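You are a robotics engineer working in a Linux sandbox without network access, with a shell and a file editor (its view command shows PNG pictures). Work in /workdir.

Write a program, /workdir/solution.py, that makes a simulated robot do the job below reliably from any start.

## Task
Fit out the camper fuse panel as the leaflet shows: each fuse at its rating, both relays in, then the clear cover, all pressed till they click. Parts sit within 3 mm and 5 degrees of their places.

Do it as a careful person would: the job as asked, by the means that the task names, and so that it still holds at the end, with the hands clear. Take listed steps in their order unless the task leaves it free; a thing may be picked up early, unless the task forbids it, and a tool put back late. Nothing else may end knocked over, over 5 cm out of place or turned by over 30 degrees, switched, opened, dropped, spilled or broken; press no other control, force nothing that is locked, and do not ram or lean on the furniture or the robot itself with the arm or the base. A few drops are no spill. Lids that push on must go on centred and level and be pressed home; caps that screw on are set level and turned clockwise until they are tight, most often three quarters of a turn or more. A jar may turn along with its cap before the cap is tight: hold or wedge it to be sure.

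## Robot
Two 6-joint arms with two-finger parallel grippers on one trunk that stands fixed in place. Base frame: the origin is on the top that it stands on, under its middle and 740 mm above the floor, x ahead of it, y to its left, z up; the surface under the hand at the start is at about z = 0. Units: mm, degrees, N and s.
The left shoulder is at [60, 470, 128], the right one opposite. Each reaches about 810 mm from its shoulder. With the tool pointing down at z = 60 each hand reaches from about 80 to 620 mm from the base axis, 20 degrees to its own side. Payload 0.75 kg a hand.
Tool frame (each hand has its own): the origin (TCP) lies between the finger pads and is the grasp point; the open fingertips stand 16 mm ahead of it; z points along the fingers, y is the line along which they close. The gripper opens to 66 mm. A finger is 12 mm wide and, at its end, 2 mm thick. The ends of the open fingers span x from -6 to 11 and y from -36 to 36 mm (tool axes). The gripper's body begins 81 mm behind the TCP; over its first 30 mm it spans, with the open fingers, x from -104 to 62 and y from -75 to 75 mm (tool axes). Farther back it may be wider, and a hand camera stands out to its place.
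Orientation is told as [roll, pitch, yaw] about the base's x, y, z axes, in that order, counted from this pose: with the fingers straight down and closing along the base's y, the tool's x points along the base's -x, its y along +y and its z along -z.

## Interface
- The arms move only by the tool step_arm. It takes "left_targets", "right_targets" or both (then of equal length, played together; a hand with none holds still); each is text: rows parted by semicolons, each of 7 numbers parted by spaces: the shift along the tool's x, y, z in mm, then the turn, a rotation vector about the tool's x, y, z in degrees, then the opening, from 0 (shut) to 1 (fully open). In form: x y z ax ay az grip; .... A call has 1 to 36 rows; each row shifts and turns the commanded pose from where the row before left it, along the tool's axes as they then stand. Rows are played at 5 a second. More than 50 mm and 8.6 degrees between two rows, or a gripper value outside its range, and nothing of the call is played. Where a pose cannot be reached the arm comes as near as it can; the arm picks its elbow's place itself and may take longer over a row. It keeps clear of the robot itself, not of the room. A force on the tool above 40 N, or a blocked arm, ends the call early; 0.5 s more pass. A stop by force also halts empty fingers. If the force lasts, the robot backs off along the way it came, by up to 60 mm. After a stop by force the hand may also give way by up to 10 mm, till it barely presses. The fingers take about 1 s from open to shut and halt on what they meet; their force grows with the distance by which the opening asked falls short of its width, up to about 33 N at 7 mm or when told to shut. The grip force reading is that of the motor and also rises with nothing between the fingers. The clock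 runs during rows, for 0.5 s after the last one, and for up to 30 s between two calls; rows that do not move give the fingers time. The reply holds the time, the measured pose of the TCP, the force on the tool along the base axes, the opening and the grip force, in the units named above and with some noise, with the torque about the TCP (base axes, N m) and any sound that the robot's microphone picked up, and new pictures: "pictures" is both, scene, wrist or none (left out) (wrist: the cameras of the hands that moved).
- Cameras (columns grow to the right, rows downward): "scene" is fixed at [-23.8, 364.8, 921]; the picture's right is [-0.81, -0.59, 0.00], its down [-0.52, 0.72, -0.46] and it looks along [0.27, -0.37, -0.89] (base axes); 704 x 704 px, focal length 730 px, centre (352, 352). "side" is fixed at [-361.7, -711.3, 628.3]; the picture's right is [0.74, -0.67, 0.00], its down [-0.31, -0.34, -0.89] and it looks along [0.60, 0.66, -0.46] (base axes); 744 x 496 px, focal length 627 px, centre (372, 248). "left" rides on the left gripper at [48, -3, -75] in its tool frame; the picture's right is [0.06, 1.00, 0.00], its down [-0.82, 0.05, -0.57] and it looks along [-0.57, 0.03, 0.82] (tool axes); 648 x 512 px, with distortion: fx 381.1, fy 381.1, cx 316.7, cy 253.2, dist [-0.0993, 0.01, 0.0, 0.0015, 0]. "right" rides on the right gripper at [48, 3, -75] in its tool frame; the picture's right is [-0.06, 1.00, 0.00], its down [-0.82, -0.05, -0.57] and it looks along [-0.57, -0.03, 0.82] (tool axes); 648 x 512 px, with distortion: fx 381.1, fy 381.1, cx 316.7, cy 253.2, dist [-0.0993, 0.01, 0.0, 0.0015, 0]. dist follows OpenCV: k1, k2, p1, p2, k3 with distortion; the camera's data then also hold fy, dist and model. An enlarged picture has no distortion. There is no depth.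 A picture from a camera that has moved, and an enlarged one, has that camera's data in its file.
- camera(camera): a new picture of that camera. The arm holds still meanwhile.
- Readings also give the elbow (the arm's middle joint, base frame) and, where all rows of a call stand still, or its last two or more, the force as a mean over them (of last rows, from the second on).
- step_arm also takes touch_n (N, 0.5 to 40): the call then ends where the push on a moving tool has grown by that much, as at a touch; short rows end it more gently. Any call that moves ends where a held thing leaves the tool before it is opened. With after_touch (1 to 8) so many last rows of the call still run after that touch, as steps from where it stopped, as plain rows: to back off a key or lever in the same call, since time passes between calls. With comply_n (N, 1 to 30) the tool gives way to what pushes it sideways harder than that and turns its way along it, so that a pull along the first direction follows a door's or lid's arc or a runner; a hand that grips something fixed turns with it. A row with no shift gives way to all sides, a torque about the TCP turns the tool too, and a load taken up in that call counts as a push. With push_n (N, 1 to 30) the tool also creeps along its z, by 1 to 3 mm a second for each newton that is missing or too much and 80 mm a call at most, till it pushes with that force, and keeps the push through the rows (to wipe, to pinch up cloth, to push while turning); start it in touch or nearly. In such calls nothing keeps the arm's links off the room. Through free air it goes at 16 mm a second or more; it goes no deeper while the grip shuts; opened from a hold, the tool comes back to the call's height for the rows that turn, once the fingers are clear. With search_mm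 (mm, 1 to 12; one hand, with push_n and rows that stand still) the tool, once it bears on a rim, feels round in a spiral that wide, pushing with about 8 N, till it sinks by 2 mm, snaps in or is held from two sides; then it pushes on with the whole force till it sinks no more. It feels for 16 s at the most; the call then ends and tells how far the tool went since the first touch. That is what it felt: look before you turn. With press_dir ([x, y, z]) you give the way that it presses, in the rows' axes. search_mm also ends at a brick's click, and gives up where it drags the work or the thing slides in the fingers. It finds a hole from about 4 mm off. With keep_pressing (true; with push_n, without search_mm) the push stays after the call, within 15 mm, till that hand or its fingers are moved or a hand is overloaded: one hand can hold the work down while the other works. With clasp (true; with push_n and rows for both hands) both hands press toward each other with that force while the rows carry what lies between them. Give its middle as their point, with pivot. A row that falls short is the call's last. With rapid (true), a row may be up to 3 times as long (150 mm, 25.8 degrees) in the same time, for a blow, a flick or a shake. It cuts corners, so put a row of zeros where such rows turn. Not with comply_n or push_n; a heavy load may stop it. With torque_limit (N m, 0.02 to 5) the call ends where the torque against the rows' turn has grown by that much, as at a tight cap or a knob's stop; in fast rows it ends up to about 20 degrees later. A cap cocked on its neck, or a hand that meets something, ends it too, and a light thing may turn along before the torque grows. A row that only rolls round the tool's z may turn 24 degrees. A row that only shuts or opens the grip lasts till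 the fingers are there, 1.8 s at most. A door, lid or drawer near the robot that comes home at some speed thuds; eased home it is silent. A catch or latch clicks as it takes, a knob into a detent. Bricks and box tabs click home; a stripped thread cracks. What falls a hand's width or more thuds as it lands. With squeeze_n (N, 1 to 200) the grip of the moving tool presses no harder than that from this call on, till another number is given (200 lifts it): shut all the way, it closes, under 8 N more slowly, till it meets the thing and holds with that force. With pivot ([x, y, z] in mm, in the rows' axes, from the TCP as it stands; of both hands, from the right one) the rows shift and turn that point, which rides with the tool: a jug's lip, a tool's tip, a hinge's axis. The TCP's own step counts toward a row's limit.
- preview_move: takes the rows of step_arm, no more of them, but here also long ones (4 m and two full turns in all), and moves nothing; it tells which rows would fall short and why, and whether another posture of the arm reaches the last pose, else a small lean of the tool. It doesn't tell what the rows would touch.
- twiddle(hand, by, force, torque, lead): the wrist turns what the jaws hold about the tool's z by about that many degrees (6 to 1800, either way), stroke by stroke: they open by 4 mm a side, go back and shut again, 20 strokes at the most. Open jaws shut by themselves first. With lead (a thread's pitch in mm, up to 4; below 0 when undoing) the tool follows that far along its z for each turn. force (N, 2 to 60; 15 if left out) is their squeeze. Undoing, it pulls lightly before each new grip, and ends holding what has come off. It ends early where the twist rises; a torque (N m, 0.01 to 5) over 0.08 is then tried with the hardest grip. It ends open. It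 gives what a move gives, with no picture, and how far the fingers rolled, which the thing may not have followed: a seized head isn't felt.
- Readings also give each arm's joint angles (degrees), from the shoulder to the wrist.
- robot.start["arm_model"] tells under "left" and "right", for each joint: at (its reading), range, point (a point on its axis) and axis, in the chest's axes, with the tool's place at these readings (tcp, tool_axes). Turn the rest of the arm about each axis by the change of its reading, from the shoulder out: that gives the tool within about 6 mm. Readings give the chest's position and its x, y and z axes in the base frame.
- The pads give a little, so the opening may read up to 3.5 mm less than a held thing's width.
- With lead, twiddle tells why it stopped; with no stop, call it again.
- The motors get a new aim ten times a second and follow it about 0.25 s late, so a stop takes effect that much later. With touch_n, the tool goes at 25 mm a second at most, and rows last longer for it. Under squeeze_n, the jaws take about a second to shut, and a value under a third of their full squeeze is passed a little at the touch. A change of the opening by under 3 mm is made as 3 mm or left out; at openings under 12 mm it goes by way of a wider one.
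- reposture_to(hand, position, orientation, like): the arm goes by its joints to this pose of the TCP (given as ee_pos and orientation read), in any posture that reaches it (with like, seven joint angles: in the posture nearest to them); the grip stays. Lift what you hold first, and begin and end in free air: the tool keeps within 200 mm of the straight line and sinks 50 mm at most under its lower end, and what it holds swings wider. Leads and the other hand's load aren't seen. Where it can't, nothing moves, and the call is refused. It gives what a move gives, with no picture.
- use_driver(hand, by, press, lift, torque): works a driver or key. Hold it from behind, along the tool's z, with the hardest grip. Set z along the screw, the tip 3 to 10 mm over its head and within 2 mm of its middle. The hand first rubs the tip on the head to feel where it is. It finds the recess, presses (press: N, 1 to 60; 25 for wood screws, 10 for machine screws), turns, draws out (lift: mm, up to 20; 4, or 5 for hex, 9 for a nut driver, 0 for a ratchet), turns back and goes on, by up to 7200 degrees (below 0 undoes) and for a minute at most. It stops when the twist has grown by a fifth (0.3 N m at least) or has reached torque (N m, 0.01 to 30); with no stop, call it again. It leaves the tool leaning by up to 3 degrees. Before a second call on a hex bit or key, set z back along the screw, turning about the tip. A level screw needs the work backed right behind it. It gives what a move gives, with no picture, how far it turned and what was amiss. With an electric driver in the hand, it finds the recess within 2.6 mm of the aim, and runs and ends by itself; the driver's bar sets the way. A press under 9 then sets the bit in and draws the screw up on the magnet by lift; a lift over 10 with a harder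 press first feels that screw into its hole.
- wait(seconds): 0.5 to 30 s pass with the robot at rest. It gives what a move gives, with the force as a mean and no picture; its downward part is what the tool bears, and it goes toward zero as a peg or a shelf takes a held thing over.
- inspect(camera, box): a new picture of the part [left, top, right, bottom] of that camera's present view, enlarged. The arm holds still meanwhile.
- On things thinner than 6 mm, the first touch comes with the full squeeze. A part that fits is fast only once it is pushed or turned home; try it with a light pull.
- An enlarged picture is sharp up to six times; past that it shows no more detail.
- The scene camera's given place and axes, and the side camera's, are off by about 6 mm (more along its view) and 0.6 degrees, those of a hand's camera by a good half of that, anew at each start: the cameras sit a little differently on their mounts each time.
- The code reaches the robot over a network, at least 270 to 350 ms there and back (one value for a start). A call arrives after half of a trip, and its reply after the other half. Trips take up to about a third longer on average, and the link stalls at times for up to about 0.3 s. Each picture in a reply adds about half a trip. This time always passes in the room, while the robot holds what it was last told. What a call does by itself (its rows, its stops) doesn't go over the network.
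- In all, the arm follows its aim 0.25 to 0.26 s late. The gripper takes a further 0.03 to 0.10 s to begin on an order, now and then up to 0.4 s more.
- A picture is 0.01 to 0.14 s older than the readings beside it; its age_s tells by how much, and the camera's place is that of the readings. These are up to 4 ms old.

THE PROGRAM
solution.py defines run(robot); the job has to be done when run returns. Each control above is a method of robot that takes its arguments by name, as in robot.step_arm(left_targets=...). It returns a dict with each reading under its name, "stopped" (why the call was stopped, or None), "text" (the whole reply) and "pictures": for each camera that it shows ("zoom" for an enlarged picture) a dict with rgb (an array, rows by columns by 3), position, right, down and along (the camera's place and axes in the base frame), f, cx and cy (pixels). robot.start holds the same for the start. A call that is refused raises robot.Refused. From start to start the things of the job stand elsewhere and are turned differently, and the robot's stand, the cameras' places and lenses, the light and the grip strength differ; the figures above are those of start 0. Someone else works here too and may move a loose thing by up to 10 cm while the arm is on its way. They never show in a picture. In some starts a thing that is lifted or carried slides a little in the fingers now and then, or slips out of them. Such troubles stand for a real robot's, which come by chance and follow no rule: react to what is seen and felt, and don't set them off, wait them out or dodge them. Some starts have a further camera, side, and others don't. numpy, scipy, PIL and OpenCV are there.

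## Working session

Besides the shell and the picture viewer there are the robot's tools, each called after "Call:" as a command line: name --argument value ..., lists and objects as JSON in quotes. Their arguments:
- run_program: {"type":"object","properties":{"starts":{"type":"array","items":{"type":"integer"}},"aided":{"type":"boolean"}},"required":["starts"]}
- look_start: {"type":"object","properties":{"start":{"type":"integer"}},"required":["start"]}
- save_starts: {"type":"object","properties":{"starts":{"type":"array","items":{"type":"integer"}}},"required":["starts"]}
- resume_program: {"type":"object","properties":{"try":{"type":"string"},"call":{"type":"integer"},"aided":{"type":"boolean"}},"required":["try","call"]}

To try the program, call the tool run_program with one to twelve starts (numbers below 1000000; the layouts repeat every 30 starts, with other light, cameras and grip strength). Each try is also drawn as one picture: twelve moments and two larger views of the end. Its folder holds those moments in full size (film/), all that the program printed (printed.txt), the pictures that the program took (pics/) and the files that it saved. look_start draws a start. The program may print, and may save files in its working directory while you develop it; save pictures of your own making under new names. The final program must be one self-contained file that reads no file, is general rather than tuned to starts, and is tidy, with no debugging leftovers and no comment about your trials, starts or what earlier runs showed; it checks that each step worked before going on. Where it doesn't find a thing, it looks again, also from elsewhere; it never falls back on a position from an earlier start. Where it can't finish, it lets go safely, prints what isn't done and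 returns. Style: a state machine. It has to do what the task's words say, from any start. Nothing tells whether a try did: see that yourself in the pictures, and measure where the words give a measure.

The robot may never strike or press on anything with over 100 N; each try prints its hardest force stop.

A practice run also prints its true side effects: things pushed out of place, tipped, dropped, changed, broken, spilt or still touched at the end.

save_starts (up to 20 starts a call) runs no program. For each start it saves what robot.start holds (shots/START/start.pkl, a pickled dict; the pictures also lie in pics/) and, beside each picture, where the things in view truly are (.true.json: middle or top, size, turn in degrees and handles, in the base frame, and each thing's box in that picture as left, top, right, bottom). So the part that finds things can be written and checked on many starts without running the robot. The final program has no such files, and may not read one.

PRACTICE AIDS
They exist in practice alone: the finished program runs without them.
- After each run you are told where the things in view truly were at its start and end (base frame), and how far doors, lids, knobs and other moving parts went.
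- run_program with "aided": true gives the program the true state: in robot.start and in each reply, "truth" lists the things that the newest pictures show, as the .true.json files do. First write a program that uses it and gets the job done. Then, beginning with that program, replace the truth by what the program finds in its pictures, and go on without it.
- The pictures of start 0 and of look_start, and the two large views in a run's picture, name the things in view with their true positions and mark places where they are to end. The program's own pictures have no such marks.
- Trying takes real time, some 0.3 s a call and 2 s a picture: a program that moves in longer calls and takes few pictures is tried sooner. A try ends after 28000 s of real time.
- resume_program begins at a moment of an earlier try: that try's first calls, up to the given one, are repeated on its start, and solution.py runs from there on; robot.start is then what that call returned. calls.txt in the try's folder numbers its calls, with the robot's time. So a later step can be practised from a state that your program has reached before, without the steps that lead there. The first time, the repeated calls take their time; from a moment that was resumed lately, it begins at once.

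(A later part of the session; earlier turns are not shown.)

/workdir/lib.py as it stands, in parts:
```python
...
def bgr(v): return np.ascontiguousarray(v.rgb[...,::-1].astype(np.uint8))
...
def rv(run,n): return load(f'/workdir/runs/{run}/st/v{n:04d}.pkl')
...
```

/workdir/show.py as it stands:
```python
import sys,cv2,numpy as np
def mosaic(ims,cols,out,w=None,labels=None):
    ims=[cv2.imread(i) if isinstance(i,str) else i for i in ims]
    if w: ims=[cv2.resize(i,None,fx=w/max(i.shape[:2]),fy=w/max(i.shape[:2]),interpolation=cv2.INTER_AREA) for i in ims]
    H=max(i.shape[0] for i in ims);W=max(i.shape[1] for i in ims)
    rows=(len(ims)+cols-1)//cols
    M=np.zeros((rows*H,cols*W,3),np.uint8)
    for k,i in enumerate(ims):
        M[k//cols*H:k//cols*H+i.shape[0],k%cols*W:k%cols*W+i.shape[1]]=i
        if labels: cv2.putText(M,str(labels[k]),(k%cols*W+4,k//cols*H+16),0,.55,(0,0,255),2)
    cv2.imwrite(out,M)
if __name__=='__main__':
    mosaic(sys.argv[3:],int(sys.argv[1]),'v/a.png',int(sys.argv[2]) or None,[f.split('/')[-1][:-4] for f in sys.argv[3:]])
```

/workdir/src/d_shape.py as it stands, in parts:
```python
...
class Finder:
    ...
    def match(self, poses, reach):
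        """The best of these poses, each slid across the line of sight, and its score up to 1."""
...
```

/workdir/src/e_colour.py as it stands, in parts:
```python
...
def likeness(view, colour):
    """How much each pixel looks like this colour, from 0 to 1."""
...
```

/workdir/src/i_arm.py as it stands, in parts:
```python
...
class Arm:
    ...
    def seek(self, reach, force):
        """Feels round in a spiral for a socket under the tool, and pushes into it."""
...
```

Call:
run_program --starts '[15,9]' --aided true

```text
start 15: the program ran to its end; ended at 1211 s after 592 calls; force stops 5, the hardest at 42 N; side effects: none; picture: runs/024_start15/film.png
truly, at the start (base frame, mm): blue blade fuse middle [199.0, 241.0, 24.0], turned -93.0 degrees; yellow blade fuse middle [196.0, 202.0, 24.0], turned -93.0 degrees; orange blade fuse middle [192.0, 122.0, 24.0], turned -93.0 degrees; green blade fuse middle [190.0, 82.0, 24.0], turned -93.0 degrees; red blade fuse middle [188.0, 42.0, 24.0], turned -93.0 degrees; cube relay middle [155.0, -101.0, 14.0], turned 162.0 degrees; cube relay middle [276.0, 9.0, 14.0], turned -93.0 degrees; clear fuse cover middle [319.0, -329.0, 20.0], turned 3.0 degrees; leaflet middle [506.0, -26.0, 133.0], turned -84.0 degrees; relay holder middle [225.0, -125.0, 10.0], turned -90.0 degrees; purple blade fuse middle [194.0, 162.0, 24.0], turned -93.0 degrees; fuse holder middle [193.0, 142.0, 10.0], turned -93.0 degrees
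truly, at the end (base frame, mm): blue blade fuse middle [350.0, -40.0, 36.0], turned -90.0 degrees; yellow blade fuse middle [350.0, -9.0, 35.0], turned -90.0 degrees; orange blade fuse middle [350.0, -71.0, 35.0], turned 90.0 degrees; green blade fuse middle [350.0, 53.0, 34.0], turned -90.0 degrees; red blade fuse middle [350.0, 22.0, 34.0], turned 90.0 degrees; cube relay middle [350.0, -110.0, 38.0], turned -90.0 degrees; cube relay middle [350.0, -150.0, 37.0], turned -90.0 degrees; clear fuse cover middle [390.0, -316.0, 20.0], turned 3.0 degrees; safety goggles middle [620.0, -550.0, 37.0], turned -76.0 degrees; purple blade fuse middle [196.0, 160.0, 24.0], turned -93.0 degrees; padlock middle [640.0, 470.0, 8.0], turned -50.0 degrees; fuse holder middle [194.0, 141.0, 10.0], turned -93.0 degrees; relay holder middle [225.0, -125.0, 10.0], turned -90.0 degrees
    90.93  317.88 -319.74   -0.  ] moved [ 0.   -0.   -2.07  0.37  2.11 -0.  ]
[513] t=1017 survey cover right
[532] t=1055 read cover left
     leaflet [  6.   505.97 -19.91] holders [array([177., 190., 145.]), array([   0. ,  222.5, -120. ])] [('clear', array([ 320., -318.]), 0)]
[532] t=1055 locate cover left
     find_cover v535 q=0.51 [   0.      0.     93.48  317.65 -315.7    -0.  ] moved [ 0.   -0.    0.48  1.92  2.25 -0.  ]
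[535] t=1068 plan cover right
     plan right 0 > 0 open 60 cost 0.0 final cpu 0.1
[535] t=1068 pick cover right
     find_cover v537 q=0.00 [   0.      0.     93.48  310.61 -315.73   -4.97] moved [ 0.    0.   -0.    0.39  7.03 -4.97]
     find_again v537 q=0.51 fill=0.10 None
[537] t=1074 locate cover right
     find_cover v539 q=0.00 [   0.      0.     91.48  357.36 -314.32   12.65] moved [ -0.    -0.    -2.    -1.03 -39.72  12.65]
[539] t=1080 survey cover right
[558] t=1116 read cover left
     leaflet [  6.   505.97 -19.91] holders [array([177., 190., 145.]), array([   0. ,  222.5, -120. ])] [('clear', array([ 402., -305.]), 0)]
[558] t=1116 locate cover left
     find_cover v561 q=0.72 [   0.     -0.     93.75  390.15 -309.51   -0.  ] moved [ 0.   -0.    0.75 -3.86 12.57 -0.  ]
[561] t=1130 plan cover right
     plan right 0 > 0 open 60 cost 0.0 final cpu 0.1
[561] t=1130 pick cover right
     find_cover v563 q=0.00 [   0.     -0.     93.75  392.94 -309.48   -2.01] moved [-0.   -0.    0.   -0.15 -2.78 -2.01]
     find_again v563 q=0.72 fill=0.10 None
[563] t=1136 locate cover right
     find_cover v565 q=0.78 [   0.     -0.     93.76  388.63 -309.73   -0.  ] moved [ 0.   -0.    0.01 -0.12  1.53  0.  ]
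[565] t=1142 plan cover right
     plan right 0 > 0 open 60 cost 0.0 final cpu 0.1
[565] t=1142 pick cover right
     find_cover v567 q=0.00 [   0.     -0.     93.76  391.42 -309.7    -2.  ] moved [-0.   -0.   -0.   -0.15 -2.78 -2.  ]
     find_again v567 q=0.78 fill=0.12 None
[567] t=1147 locate cover right
     find_cover v569 q=0.28 [   0.     -0.     91.51  388.59 -307.22   -0.  ] moved [-0.   -0.   -2.25  2.51 -0.12  0.  ]
[569] t=1152 survey cover right
[588] t=1191 read cover left
     leaflet [  6.   505.97 -22.41] holders [array([177., 190., 145.]), array([   0. ,  222.5, -120. ])] [('clear', array([ 395., -308.]), 0)]
[588] t=1191 locate cover left
     find_cover v591 q=0.41 [   0.     -0.     92.62  389.42 -308.93   -0.  ] moved [-0.   -0.   -0.38 -1.14  5.64 -0.  ]
[591] t=1204 finish cover right
Not done: cover

start 9: the program ran to its end; ended at 1228 s after 610 calls; force stops 3, the hardest at 40 N; side effects: none; picture: runs/024_start9/film.png
truly, at the start (base frame, mm): blue blade fuse middle [239.0, 134.0, 24.0], turned -101.0 degrees; yellow blade fuse middle [231.0, 95.0, 24.0], turned -101.0 degrees; orange blade fuse middle [217.0, 16.0, 24.0], turned -101.0 degrees; green blade fuse middle [209.0, -23.0, 24.0], turned -101.0 degrees; red blade fuse middle [202.0, -63.0, 24.0], turned -101.0 degrees; cube relay middle [305.0, -53.0, 14.0], turned 97.0 degrees; cube relay middle [335.0, -275.0, 14.0], turned 136.0 degrees; clear fuse cover middle [439.0, -407.0, 20.0], turned -89.0 degrees; purple blade fuse middle [224.0, 55.0, 24.0], turned -101.0 degrees; fuse holder middle [220.0, 36.0, 10.0], turned -101.0 degrees; relay holder middle [275.0, -175.0, 10.0], turned -90.0 degrees; leaflet middle [622.0, -70.0, 133.0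], turned -82.0 degrees
truly, at the end (base frame, mm): blue blade fuse middle [400.0, -90.0, 35.0], turned -90.0 degrees; yellow blade fuse middle [400.0, -59.0, 35.0], turned -90.0 degrees; orange blade fuse middle [400.0, -121.0, 35.0], turned -90.0 degrees; green blade fuse middle [400.0, 3.0, 34.0], turned 90.0 degrees; red blade fuse middle [400.0, -28.0, 35.0], turned -90.0 degrees; cube relay middle [400.0, -160.0, 37.0], turned -90.0 degrees; cube relay middle [400.0, -200.0, 37.0], turned -90.0 degrees; clear fuse cover middle [400.0, -100.0, 42.0], turned -90.0 degrees; relay holder middle [275.0, -175.0, 10.0], turned -90.0 degrees; safety goggles middle [670.0, -600.0, 37.0], turned -76.0 degrees
rs again, or is held from two sides; ']
     find_held v523 q=0.85 w=26.9 [-1.66  0.47  0.44 -0.09 -0.13  0.37]
     SEEK [-0.11 -1.12  0.28 -0.64 -1.49  5.63] tool [-1.64 -0.53  0.  ]
[526] t=1079 press second relay right
     touch 9 [ 1.26  0.19 -0.3 ] F [5.1 3.5 9.9] rot [ 0.96 -1.14 -0.11]
       F11 [ 0.19 -0.72 -1.78] [ 0.9 -0.4 13.8]
       F18 [-0.52 -0.39 -3.18] [ 6.7  4.8 23.9]
   !! 540 step ['heard: snap']
       F23 [-0.3  -0.54 -4.86] [ 9.   7.2 27.6]
       F23 [ 0.54 -0.58 -5.45] [ 9.   6.7 28.7]
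     PRESS height 0.2776934430132627 clicks 1
[543] t=1104 next_part second relay right
[543] t=1104 locate cover right
     find_cover v545 q=0.90 [   0.     -0.      0.99  440.64 -406.16    0.  ] moved [ 0.   -0.    0.99 -9.36  6.34  0.  ]
[545] t=1109 plan cover right
     plan right 0 > 0 open 60 cost 0.0 final cpu 0.1
[545] t=1109 pick cover right
     find_cover v547 q=0.84 [   0.     -0.      0.85  440.05 -403.4    -0.  ] moved [ 0.   -0.   -0.13 -0.54  2.77 -0.  ]
     find_again v547 q=0.84 fill=0.23 [ 0.   -0.   -0.13 -0.54  2.77 -0.  ]
     find_held v552 q=0.99 w=46.8 [-0.29 -0.12  0.35  0.62 -2.47 -0.77]
[553] t=1126 carry cover right
     find_held v554 q=0.98 w=46.8 [-0.02 -0.33  0.02  0.14  0.81  0.08]
     find_held v556 q=0.98 w=46.8 [ 0.35  0.33 -0.11 -0.12 -1.41  0.06]
[556] t=1134 insert cover right
     panel here v557 None
     touch 5 [-0.15 -0.18  0.7 ] F [3.6 3.8 3.8] rot [-0.35 -0.79  0.06]
   !! 563 step ['the right tool went : [0.2, -1.0, -4.8]', 'heard: snap', 'stopped in row 3 (right hand): it sank and bears again, or is held from two sides; ']
     find_held v564 q=0.70 w=46.8 [-0.48  0.4  -0.23 -0.06  1.02  1.26]
     SEEK [-0.53 -0.29 -0.15 -0.06  0.58 -0.66] tool [ 0.58 -0.06  0.  ]
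[567] t=1154 press cover right
     touch 9 [-0.6   0.06 -0.92] F [1.8 2.9 3.7] rot [ 0.61 -0.58  0.08]
       F11 [-0.71 -0.01 -1.22] [ 5.3  5.4 20.7]
       F18 [-0.75  0.05 -1.19] [ 7.2  8.4 26.7]
     PRESS height -0.1932818473668334 clicks 1
     touch 6 [ 0.12 -0.21  0.59] F [4.  4.6 3.8] rot [ 0.13 -0.08  0.21]
       F11 [-0.36 -0.19 -0.19] [10.6 10.7 17.9]
       F18 [-0.43 -0.16 -0.27] [12.  14.8 24.3]
     PRESS height 0.7280902074478774 clicks 1
     touch 9 [-0.27 -0.29 -1.05] F [ 5.6  4.4 11.5] rot [ 0.87 -0.78 -0.03]
       F11 [-0.34 -0.28 -1.15] [ 6.5  6.7 20. ]
       F18 [-0.33 -0.25 -1.14] [ 0.9  1.1 20.3]
     PRESS height -0.13687331888059617 clicks 1
[609] t=1220 next_part cover right
[609] t=1220 finish  right
```

```bash
cd /workdir; cat > sm.py <<'E'
import sys,re
for r in sys.argv[1:]:
    print('==',r); out=[]; line=''
    for l in open(f'runs/{r}/printed.txt'):
        l=l.rstrip()
        m=re.match(r'\[(\d+)\] t=(\d+) (\w+) (.*?) ?(left|right)?$',l)
        if m:
            if m[3]=='next_part': out.append(line); line=''; continue
            if not line: line=f'{m[4]} t={m[2]}:'
            if m[3] not in('plan','carry','read'): line+=f' {m[3][:3].upper()}{m[1]}'
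        elif 'find_part' in l or 'find_cover' in l: line+=' q'+re.search(r'q=(\S+)',l)[1][1:]
        elif 'find_again' in l and 'None' in l: line+=' !again'
        elif 'find_held' in l:
            v=re.search(r'\[(.*)\]',l)
            if not v: line+=' !held'
            else:
                v=[float(x) for x in v[1].split()]; a=max(map(abs,v[:3])); b=max(map(abs,v[3:]))
                if a>4 or b>2.5: line+=f' slip({a:.0f}d,{b:.0f}mm)'
        elif l.strip().startswith('plan '): w=l.split(); line+=f' {w[1][0]}{w[2]}>{w[4]}/{w[8]}'+('' if 'final' in l else 'S')
        elif 'SEEK' in l: v=[float(x) for x in re.findall(r'-?\d+\.\d*',l)]; line+=f' seek({v[6]:.1f},{v[7]:.1f},z{v[5]:.1f})'
        elif 'PRESS' in l: w=l.split(); line+=f' h{float(w[2]):.1f}/{F}'
        elif re.match(r'\s+F\d',l): F=l.split()[0]
        elif 'EXC' in l or 'REFUSED' in l or 'Not done' in l or 'Error' in l: line+=' <<'+l.strip()[:90]+'>>'
        elif '!!' in l:
            for k,t in(('snap','snap'),('pop','POP'),('thud','THUD'),('passed its limit','STOP'),('blocked','BLOCK'),('left the','LOST'),('repo','repo'),('as much as','t/o')):
                if k in l.replace('stopped','') : line+=' '+t
    out.append(line); print('\n'.join(out))
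E
python sm.py 024_start15 024_start9
```

```text
== 024_start15
30 A fuse t=0: STA0 SUR3 CAL22 LOC37 q.81 l0>0/0.0 PIC39 INS52 seek(-0.1,-0.2,z1.5) PRE65 snap h-0.0/F18
50 A fuse t=174: LOC78 q.92 l0>0/0.0 PIC80 INS95 seek(-0.3,0.0,z6.0) PRE107 snap h-0.3/F23
20 A fuse t=255: LOC120 q.92 l0>0/0.0 PIC122 INS136 seek(-0.4,0.6,z4.9) PRE148 STOP h3.7/F34 PRE165 snap h-0.0/F18
60 A fuse t=358: LOC177 q.56 l-10>-10/0.1 PIC179 slip(1d,4mm) INS191 seek(-2.0,0.6,z5.4) PRE203 STOP h5.0/F31 PRE218 STOP h4.9/F31 LOC234 q.91 l-10>-10/0.1 PIC236 INS249 seek(-2.2,0.2,z3.5) PRE262 snap STOP h2.1/F34
40 A fuse t=526: LOC278 q.90 l20>20/0.5 PIC280 INS292 seek(1.9,-0.3,z5.7) PRE304 snap STOP h-0.7/F31
first relay t=615: LOC327 q.76 r45>-45/2.9 PIC329 INS346 t/o seek(-5.5,0.2,z3.6) PRE362 h2.9/F36 PRE381 snap h0.8/F18
second relay t=754: LOC393 q.70 r0>0/4.2S PIC395 SET409 LOC421 q.82 r55>-35/2.7 PIC423 slip(9d,2mm) slip(4d,2mm) slip(4d,3mm) INS438 t/o seek(-3.8,0.4,z4.2) PRE452 snap h0.8/F23
cover t=911: LOC467 q.53 SUR469 LOC488 q.23 SUR491 LOC510 q.24 SUR513 LOC532 q.51 r0>0/0.0 PIC535 q.00 !again LOC537 q.00 SUR539 LOC558 q.72 r0>0/0.0 PIC561 q.00 !again LOC563 q.78 r0>0/0.0 PIC565 q.00 !again LOC567 q.28 SUR569 LOC588 q.41 FIN591 <<Not done: cover>>
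== 024_start9
30 A fuse t=0: STA0 SUR3 CAL22 LOC39 q.00 SUR41 LOC60 q.67 r-10>-10/0.1 PIC62 INS76 seek(-2.3,-0.1,z7.0) PRE90 STOP h6.3/F23 PRE103 STOP h5.3/F27 LOC117 q.89 r-10>-10/0.1 PIC119 INS132 slip(6d,2mm) seek(-3.4,-0.3,z4.6) PRE143 snap STOP h-0.2/F23
50 A fuse t=334: LOC161 q.79 r10>10/0.1 PIC163 INS174 seek(1.6,0.9,z7.0) PRE187 snap h0.1/F23
20 A fuse t=407: LOC202 q.91 r10>10/0.3 PIC204 INS217 seek(1.7,1.2,z7.0) PRE229 snap h0.5/F27
60 A fuse t=478: LOC244 q.86 r20>20/0.7 PIC246 INS259 slip(6d,1mm) seek(2.2,1.0,z7.9) PRE272 snap h-0.2/F27
40 A fuse t=558: LOC288 q.87 r0>0/0.0 PIC290 INS302 seek(0.5,1.4,z4.5) PRE315 snap h-0.3/F27
first relay t=641: LOC330 q.78 r45>-45/4.1S PIC332 !again LOC334 q.00 SUR336 LOC355 q.83 r0>0/4.6S PIC357 SET374 LOC384 q.70 r-35>55/2.7 PIC386 INS397 t/o seek(2.0,0.7,z7.3) PRE414 h2.3/F36 PRE435 snap h0.1/F18
second relay t=900: LOC447 q.77 r0>0/8.6S PIC449 SET461 LOC474 q.64 r45>-45/4.0S PIC476 SET488 LOC499 q.77 r0>0/0.0 PIC501 INS512 seek(-1.6,-0.5,z5.6) PRE526 snap h0.3/F23
cover t=1104: LOC543 q.90 r0>0/0.0 PIC545 q.84 INS556 snap seek(0.6,-0.1,z-0.7) PRE567 h-0.2/F18 h0.7/F18 h-0.1/F18
 t=1220: FIN609
```

```bash
cd /workdir; awk '/^\[(136|148|165|191|203|218|249|262|346|362|381)\]/{p=1} /^\[(177|234|278|393)\]/{p=0} p' runs/024_start15/printed.txt | cut -c1-170; echo; awk '/^\[(76|90|103|132|143|414)\]/{p=1} /^\[(117|161|447)\]/{p=0} p' runs/024_start9/printed.txt | cut -c1-170
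```

```text
[136] t=292 insert 20 A fuse left
     panel here v137 (4, array([ 0.08, -0.14,  0.02,  0.44, -1.1 ,  0.36]))
     touch 6 [-0.96  0.92  1.31] F [ 2.7 -4.8  4.1] rot [0.13 0.28 0.14]
   !! 144 step ['the left tool went : [-0.5, 1.6, -3.6]', 'stopped in row 3 (left hand): it sank and bears again, or is held from two sides; ']
     find_held v145 q=0.85 w=27.8 [ 0.88 -0.15  0.61  0.04  0.14  0.14]
     SEEK [ 2.92  0.8  -0.21  0.67 -0.94  4.91] tool [-0.41  0.57  0.  ]
[148] t=316 press 20 A fuse left
     touch 7 [-0.26 -0.12 -0.45] F [  7.6 -12.7   3.7] rot [-0.1   0.18 -0.21]
       F11 [-0.63  0.46 -0.58] [  9.2 -13.6  13.5]
       F18 [-0.82  0.97 -0.77] [ 2.8 -6.5 14.9]
       F23 [-1.1   0.99 -0.86] [ 0.6 -0.3 17.1]
       F27 [-1.9   1.   -1.46] [  9.4 -15.7  24.6]
       F31 [-2.    1.1  -1.56] [ 4.5 -9.2 26.7]
   !! 163 step ['stopped in row 4 (left hand): the force on the tool passed its limit at 40 N (the readings are from ']
       F34 [-2.43  1.21 -1.67] [-2.2  4.6 -1. ]
     PRESS height 3.6613785334801356 clicks 0
[165] t=341 press 20 A fuse left
     touch 6 [ 0.4   0.59 -1.  ] F [ 2.6 -4.7  3.9] rot [0.29 0.17 0.12]
   !! 174 step ['heard: snap']
       F11 [-0.76  1.12 -4.01] [  7.4 -12.4  18.4]
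       F18 [-0.26  1.55 -5.36] [  8.6 -15.4  24.7]
     PRESS height -0.03299490955994244 clicks 1
[191] t=390 insert 60 A fuse left
     panel here v192 (4, array([ 0.08, -0.11,  0.02,  0.28, -0.92,  0.74]))
     touch 6 [ 0.39 -1.21  0.34] F [ 2.8 -3.5  3.6] rot [-0.05 -0.28  0.01]
   !! 199 step ['the left tool went : [-1.5, 2.4, -7.5]', 'stopped in row 3 (left hand): it sank and bears again, or is held from two sides; ']
     find_held v200 q=0.89 w=27.8 [-0.22  0.16  0.04 -0.02 -0.09 -0.02]
     SEEK [ 0.93  1.19 -0.23  0.71 -0.82  5.4 ] tool [-1.99  0.57  0.  ]
[203] t=410 press 60 A fuse left
     touch 6 [-0.07  0.03  0.17] F [ 4.6 -5.7  7.5] rot [ 0.07 -0.08 -0.16]
       F11 [ 0.72  1.13 -0.72] [  7.8 -11.9  19.8]
       F18 [ 0.79  1.84 -1.12] [ 10.9 -16.8  25.2]
       F23 [ 0.77  1.77 -1.31] [ 11.6 -20.3  30.9]
       F27 [ 0.53  1.79 -1.39] [  8.  -13.8  30.5]
   !! 216 step ['stopped in row 3 (left hand): the force on the tool passed its limit at 40 N (the readings are from ']
       F31 [-0.51  1.9  -1.1 ] [-4.2  6.9 -2.5]
     PRESS height 5.032333925527876 clicks 0
[218] t=432 press 60 A fuse left
     touch 7 [-0.16 -0.11 -0.4 ] F [ 2.8 -4.   2.5] rot [-0.33 -0.39 -0.16]
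       F11 [-0.54  1.09 -1.09] [ 6.9 -9.5 18.2]
       F18 [-0.81  1.33 -1.3 ] [ 1.1 -1.9 21.4]
       F23 [-0.91  1.57 -1.49] [  9.3 -14.4  30.9]
       F27 [-0.78  1.46 -1.78] [  8.3 -15.8  31. ]
   !! 232 step ['stopped in row 3 (left hand): the force on the tool passed its limit at 40 N (the readings are from ']
       F31 [-0.87  1.66 -1.28] [-4.   6.3 -1.9]
     PRESS height 4.85789320788685 clicks 0
[249] t=476 insert 60 A fuse left
     panel here v250 (2, array([ 0.07, -0.41,  0.01,  0.37, -0.69,  0.8 ]))
     touch 7 [-0.03 -0.   -0.65] F [ 2.6 -5.2  3.8] rot [-0.27 -0.2  -0.02]
   !! 258 step ['the left tool went : [0.0, -1.2, -5.9]', 'stopped in row 3 (left hand): it sank and bears again, or is held from two sides; ']
     find_held v259 q=0.87 w=27.8 [-2.37 -0.8   0.28  0.06 -1.03 -0.56]
     SEEK [-1.98 -0.81  0.24  0.17  0.02  3.55] tool [-2.22  0.22  0.  ]
[262] t=503 press 60 A fuse left
     touch 6 [-0.33 -1.37  1.44] F [ 4.3 -8.8 10.9] rot [-0.53 -0.2  -0.1 ]
       F11 [-0.51  0.77  0.66] [ 3.9 -6.6 18.5]
       F18 [-0.37  1.18  0.45] [-0.9 -1.4 20.9]
       F23 [-0.36  1.21  0.26] [ 4.6 -9.8 28.2]
       F27 [-0.56  1.21  0.16] [  5.1 -10.1  32.7]
       F31 [-0.56  1.11  0.06] [  4.7 -10.6  34.4]
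   !! 276 step ['heard: snap', 'stopped in row 2 (left hand): the force on the tool passed its limit at 42 N (the readings are from ']
       F34 [-1.    3.06 -2.23] [-7.2  9.9 -2.9]
     PRESS height 2.114345839944587 clicks 1
[346] t=668 insert first relay right
     panel here v347 (4, array([-0.43, -0.26, -0.08,  0.06, -0.29,  0.02]))
     touch 8 [-0.09  0.2   0.01] F [0.4 0.2 2. ] rot [-0.9  -1.39 -1.17]
   !! 356 step ['the right tool went : [-0.1, -0.4, -3.9]']
   !! 357 step ['stopped in row 3 (right hand): the force on the tool changed by as much as was asked; the commanded ']
     find_held v358 q=0.81 w=26.9 [-0.84  0.9   0.6  -0.3  -0.35  0.44]
     SEEK [-0.61 -0.74  0.4   0.17 -0.23  3.56] tool [-5.49  0.18  0.  ]
[362] t=705 press first relay right
     touch 8 [-0.31 -0.23  0.11] F [4.8 8.3 1.8] rot [ 0.55 -0.44  0.08]
       F11 [-0.65 -0.99 -0.35] [ 6.   9.1 11.5]
       F18 [-0.9  -1.19 -0.44] [ 8.2  9.6 16.7]
       F23 [-1.15 -1.44 -0.4 ] [ 8.   9.  20.7]
       F27 [-1.33 -1.7  -0.86] [ 0.8  0.6 17.8]
       F31 [-1.43 -1.7  -0.86] [ 3.7  3.9 26. ]
       F34 [-1.44 -1.7  -0.76] [ 6.5  5.7 28.4]
       F36 [-1.43 -1.81 -1.26] [ 3.9  3.7 28.7]
     PRESS height 2.939434891092045 clicks 0
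[381] t=737 press first relay right
     touch 5 [-0.6   0.06 -1.06] F [2.7 2.7 3.2] rot [ 0.14  0.29 -0.48]
       F11 [-0.54  0.25 -1.87] [ 3.4  5.5 15.3]
   !! 390 step ['heard: snap']
       F18 [-0.58  0.14 -3.26] [ 6.5  9.3 21.7]
       F18 [-0.4   0.26 -3.35] [ 7.4 11.9 23.7]
     PRESS height 0.8451480501382811 clicks 1

[76] t=192 insert 30 A fuse right
     panel here v77 (13, array([-0.03, -0.15,  0.07, -0.36,  0.14, -0.37]))
     touch 8 [-0.27 -0.97  0.13] F [ 0.   0.4 -1.5] rot [ 0.17 -0.09  0.15]
   !! 86 step ['the right tool went : [-1.6, -3.9, -6.9]', 'stopped in row 3 (right hand): it sank and bears again, or is held from two sides; ']
     find_held v87 q=0.94 w=27.9 [-1.25 -1.1   0.08  0.2  -0.5   1.69]
     SEEK [-3.78  0.62  0.03  0.18  1.93  6.96] tool [-2.3  -0.15  0.  ]
[90] t=218 press 30 A fuse right
     touch 6 [1.43 0.23 0.47] F [7.2 9.1 9.8] rot [ 0.34 -0.32 -0.18]
       F11 [ 1.45 -1.31  0.06] [ 9.6 11.1 19.2]
       F18 [ 1.28 -1.61 -0.13] [ 8.7 11.8 24.1]
   !! 101 step ['stopped in row 4 (right hand): the force on the tool passed its limit at 40 N (the readings are from']
       F23 [ 1.59 -1.93 -0.2 ] [ 1.7  1.8 -0.2]
     PRESS height 6.3348320841140975 clicks 0
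[103] t=238 press 30 A fuse right
     touch 6 [ 0.41 -0.12  0.1 ] F [6.6 9.4 7.9] rot [-0.15  0.08 -0.02]
       F11 [ 1.17 -1.7  -1.27] [11.3 13.8 17.4]
       F18 [ 0.43 -2.46 -1.39] [11.9 12.6 24.1]
       F23 [ 0.3  -2.76 -1.59] [ 5.7  8.2 26.6]
   !! 115 step ['stopped in row 3 (right hand): the force on the tool passed its limit at 40 N (the readings are from']
       F27 [ 0.2  -2.63 -1.28] [-3.8 -4.  -0.9]
     PRESS height 5.250946892468946 clicks 0
[132] t=280 insert 30 A fuse right
     panel here v133 (15, array([ 0.01, -0.15,  0.05, -0.05,  0.11, -0.18]))
     touch 5 [ 0.33 -0.54 -1.45] F [3.6 6.1 3.5] rot [-0.21  0.12 -0.08]
   !! 139 step ['the right tool went : [-0.6, 0.8, -6.8]', 'stopped in row 3 (right hand): it sank and bears again, or is held from two sides; ']
     find_held v140 q=0.95 w=27.7 [ 5.92 -0.04 -0.98 -0.04  1.82  0.17]
     SEEK [ 3.54  0.2  -0.16  0.33  0.93  4.6 ] tool [-3.41 -0.35  0.  ]
[143] t=307 press 30 A fuse right
     touch 10 [ 1.24 -1.08  1.17] F [11.5 11.  13.9] rot [ 0.34 -0.42 -0.09]
       F11 [-0.32 -1.67  0.34] [ 4.   2.9 19.7]
       F18 [-1.35 -2.77 -1.58] [11.9 12.3 28.5]
   !! 158 step ['heard: snap']
       F23 [-0.84 -5.4  -5.21] [12.3 11.5 32.7]
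   !! 159 step ['stopped in row 3 (right hand): the force on the tool passed its limit at 40 N (the readings are from']
       F23 [ 0.18 -5.21 -4.69] [1.8 3.  0.7]
     PRESS height -0.24050991150566858 clicks 1
[414] t=845 press first relay right
     touch 10 [-0.64  0.32 -0.79] F [7.4 7.9 1.3] rot [ 1.08 -0.72  0.04]
       F11 [-0.91 -1.79 -1.92] [6.1 6.  8.7]
       F18 [-0.99 -1.67 -2.83] [ 7.2  7.2 15.9]
       F23 [-1.13 -1.88 -3.35] [ 2.8  2.3 16.8]
       F27 [-1.65 -2.28 -3.15] [ 7.   6.2 22.1]
       F31 [-1.5  -2.55 -4.05] [12.3 10.6 27.5]
       F34 [-1.61 -2.63 -4.56] [11.1  8.9 27.8]
       F36 [-1.49 -2.83 -5.36] [ 8.7  6.9 27.5]
     PRESS height 2.327614445721224 clicks 0
[435] t=881 press first relay right
     touch 5 [-0.24 -0.76 -0.57] F [3.9 2.9 3.1] rot [-0.2   0.1   0.13]
       F11 [-2.05 -2.44 -5.12] [ 0.  -0.6 10. ]
   !! 444 step ['heard: snap']
       F18 [-1.57 -1.09 -7.37] [ 8.9  6.4 23.9]
       F18 [-1.02 -1.05 -7.58] [ 7.   5.1 24.5]
     PRESS height 0.10490877345529981 clicks 1
```

```bash
cd /workdir; cat > t28.py <<'E'
from lib import *
R='024_start15'; ims=[]
for n in (469,491,537,565):
    v=rv(R,n); ims.append(bgr(v))
for n in (469,491,537,565):
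    v=rv(R,n); ims.append(cv2.cvtColor((likeness(v,'clear')*255).astype(np.uint8),cv2.COLOR_GRAY2BGR))
mosaic(ims,4,'v/a.png',490)
E
python t28.py
```

```text
(no output)
```

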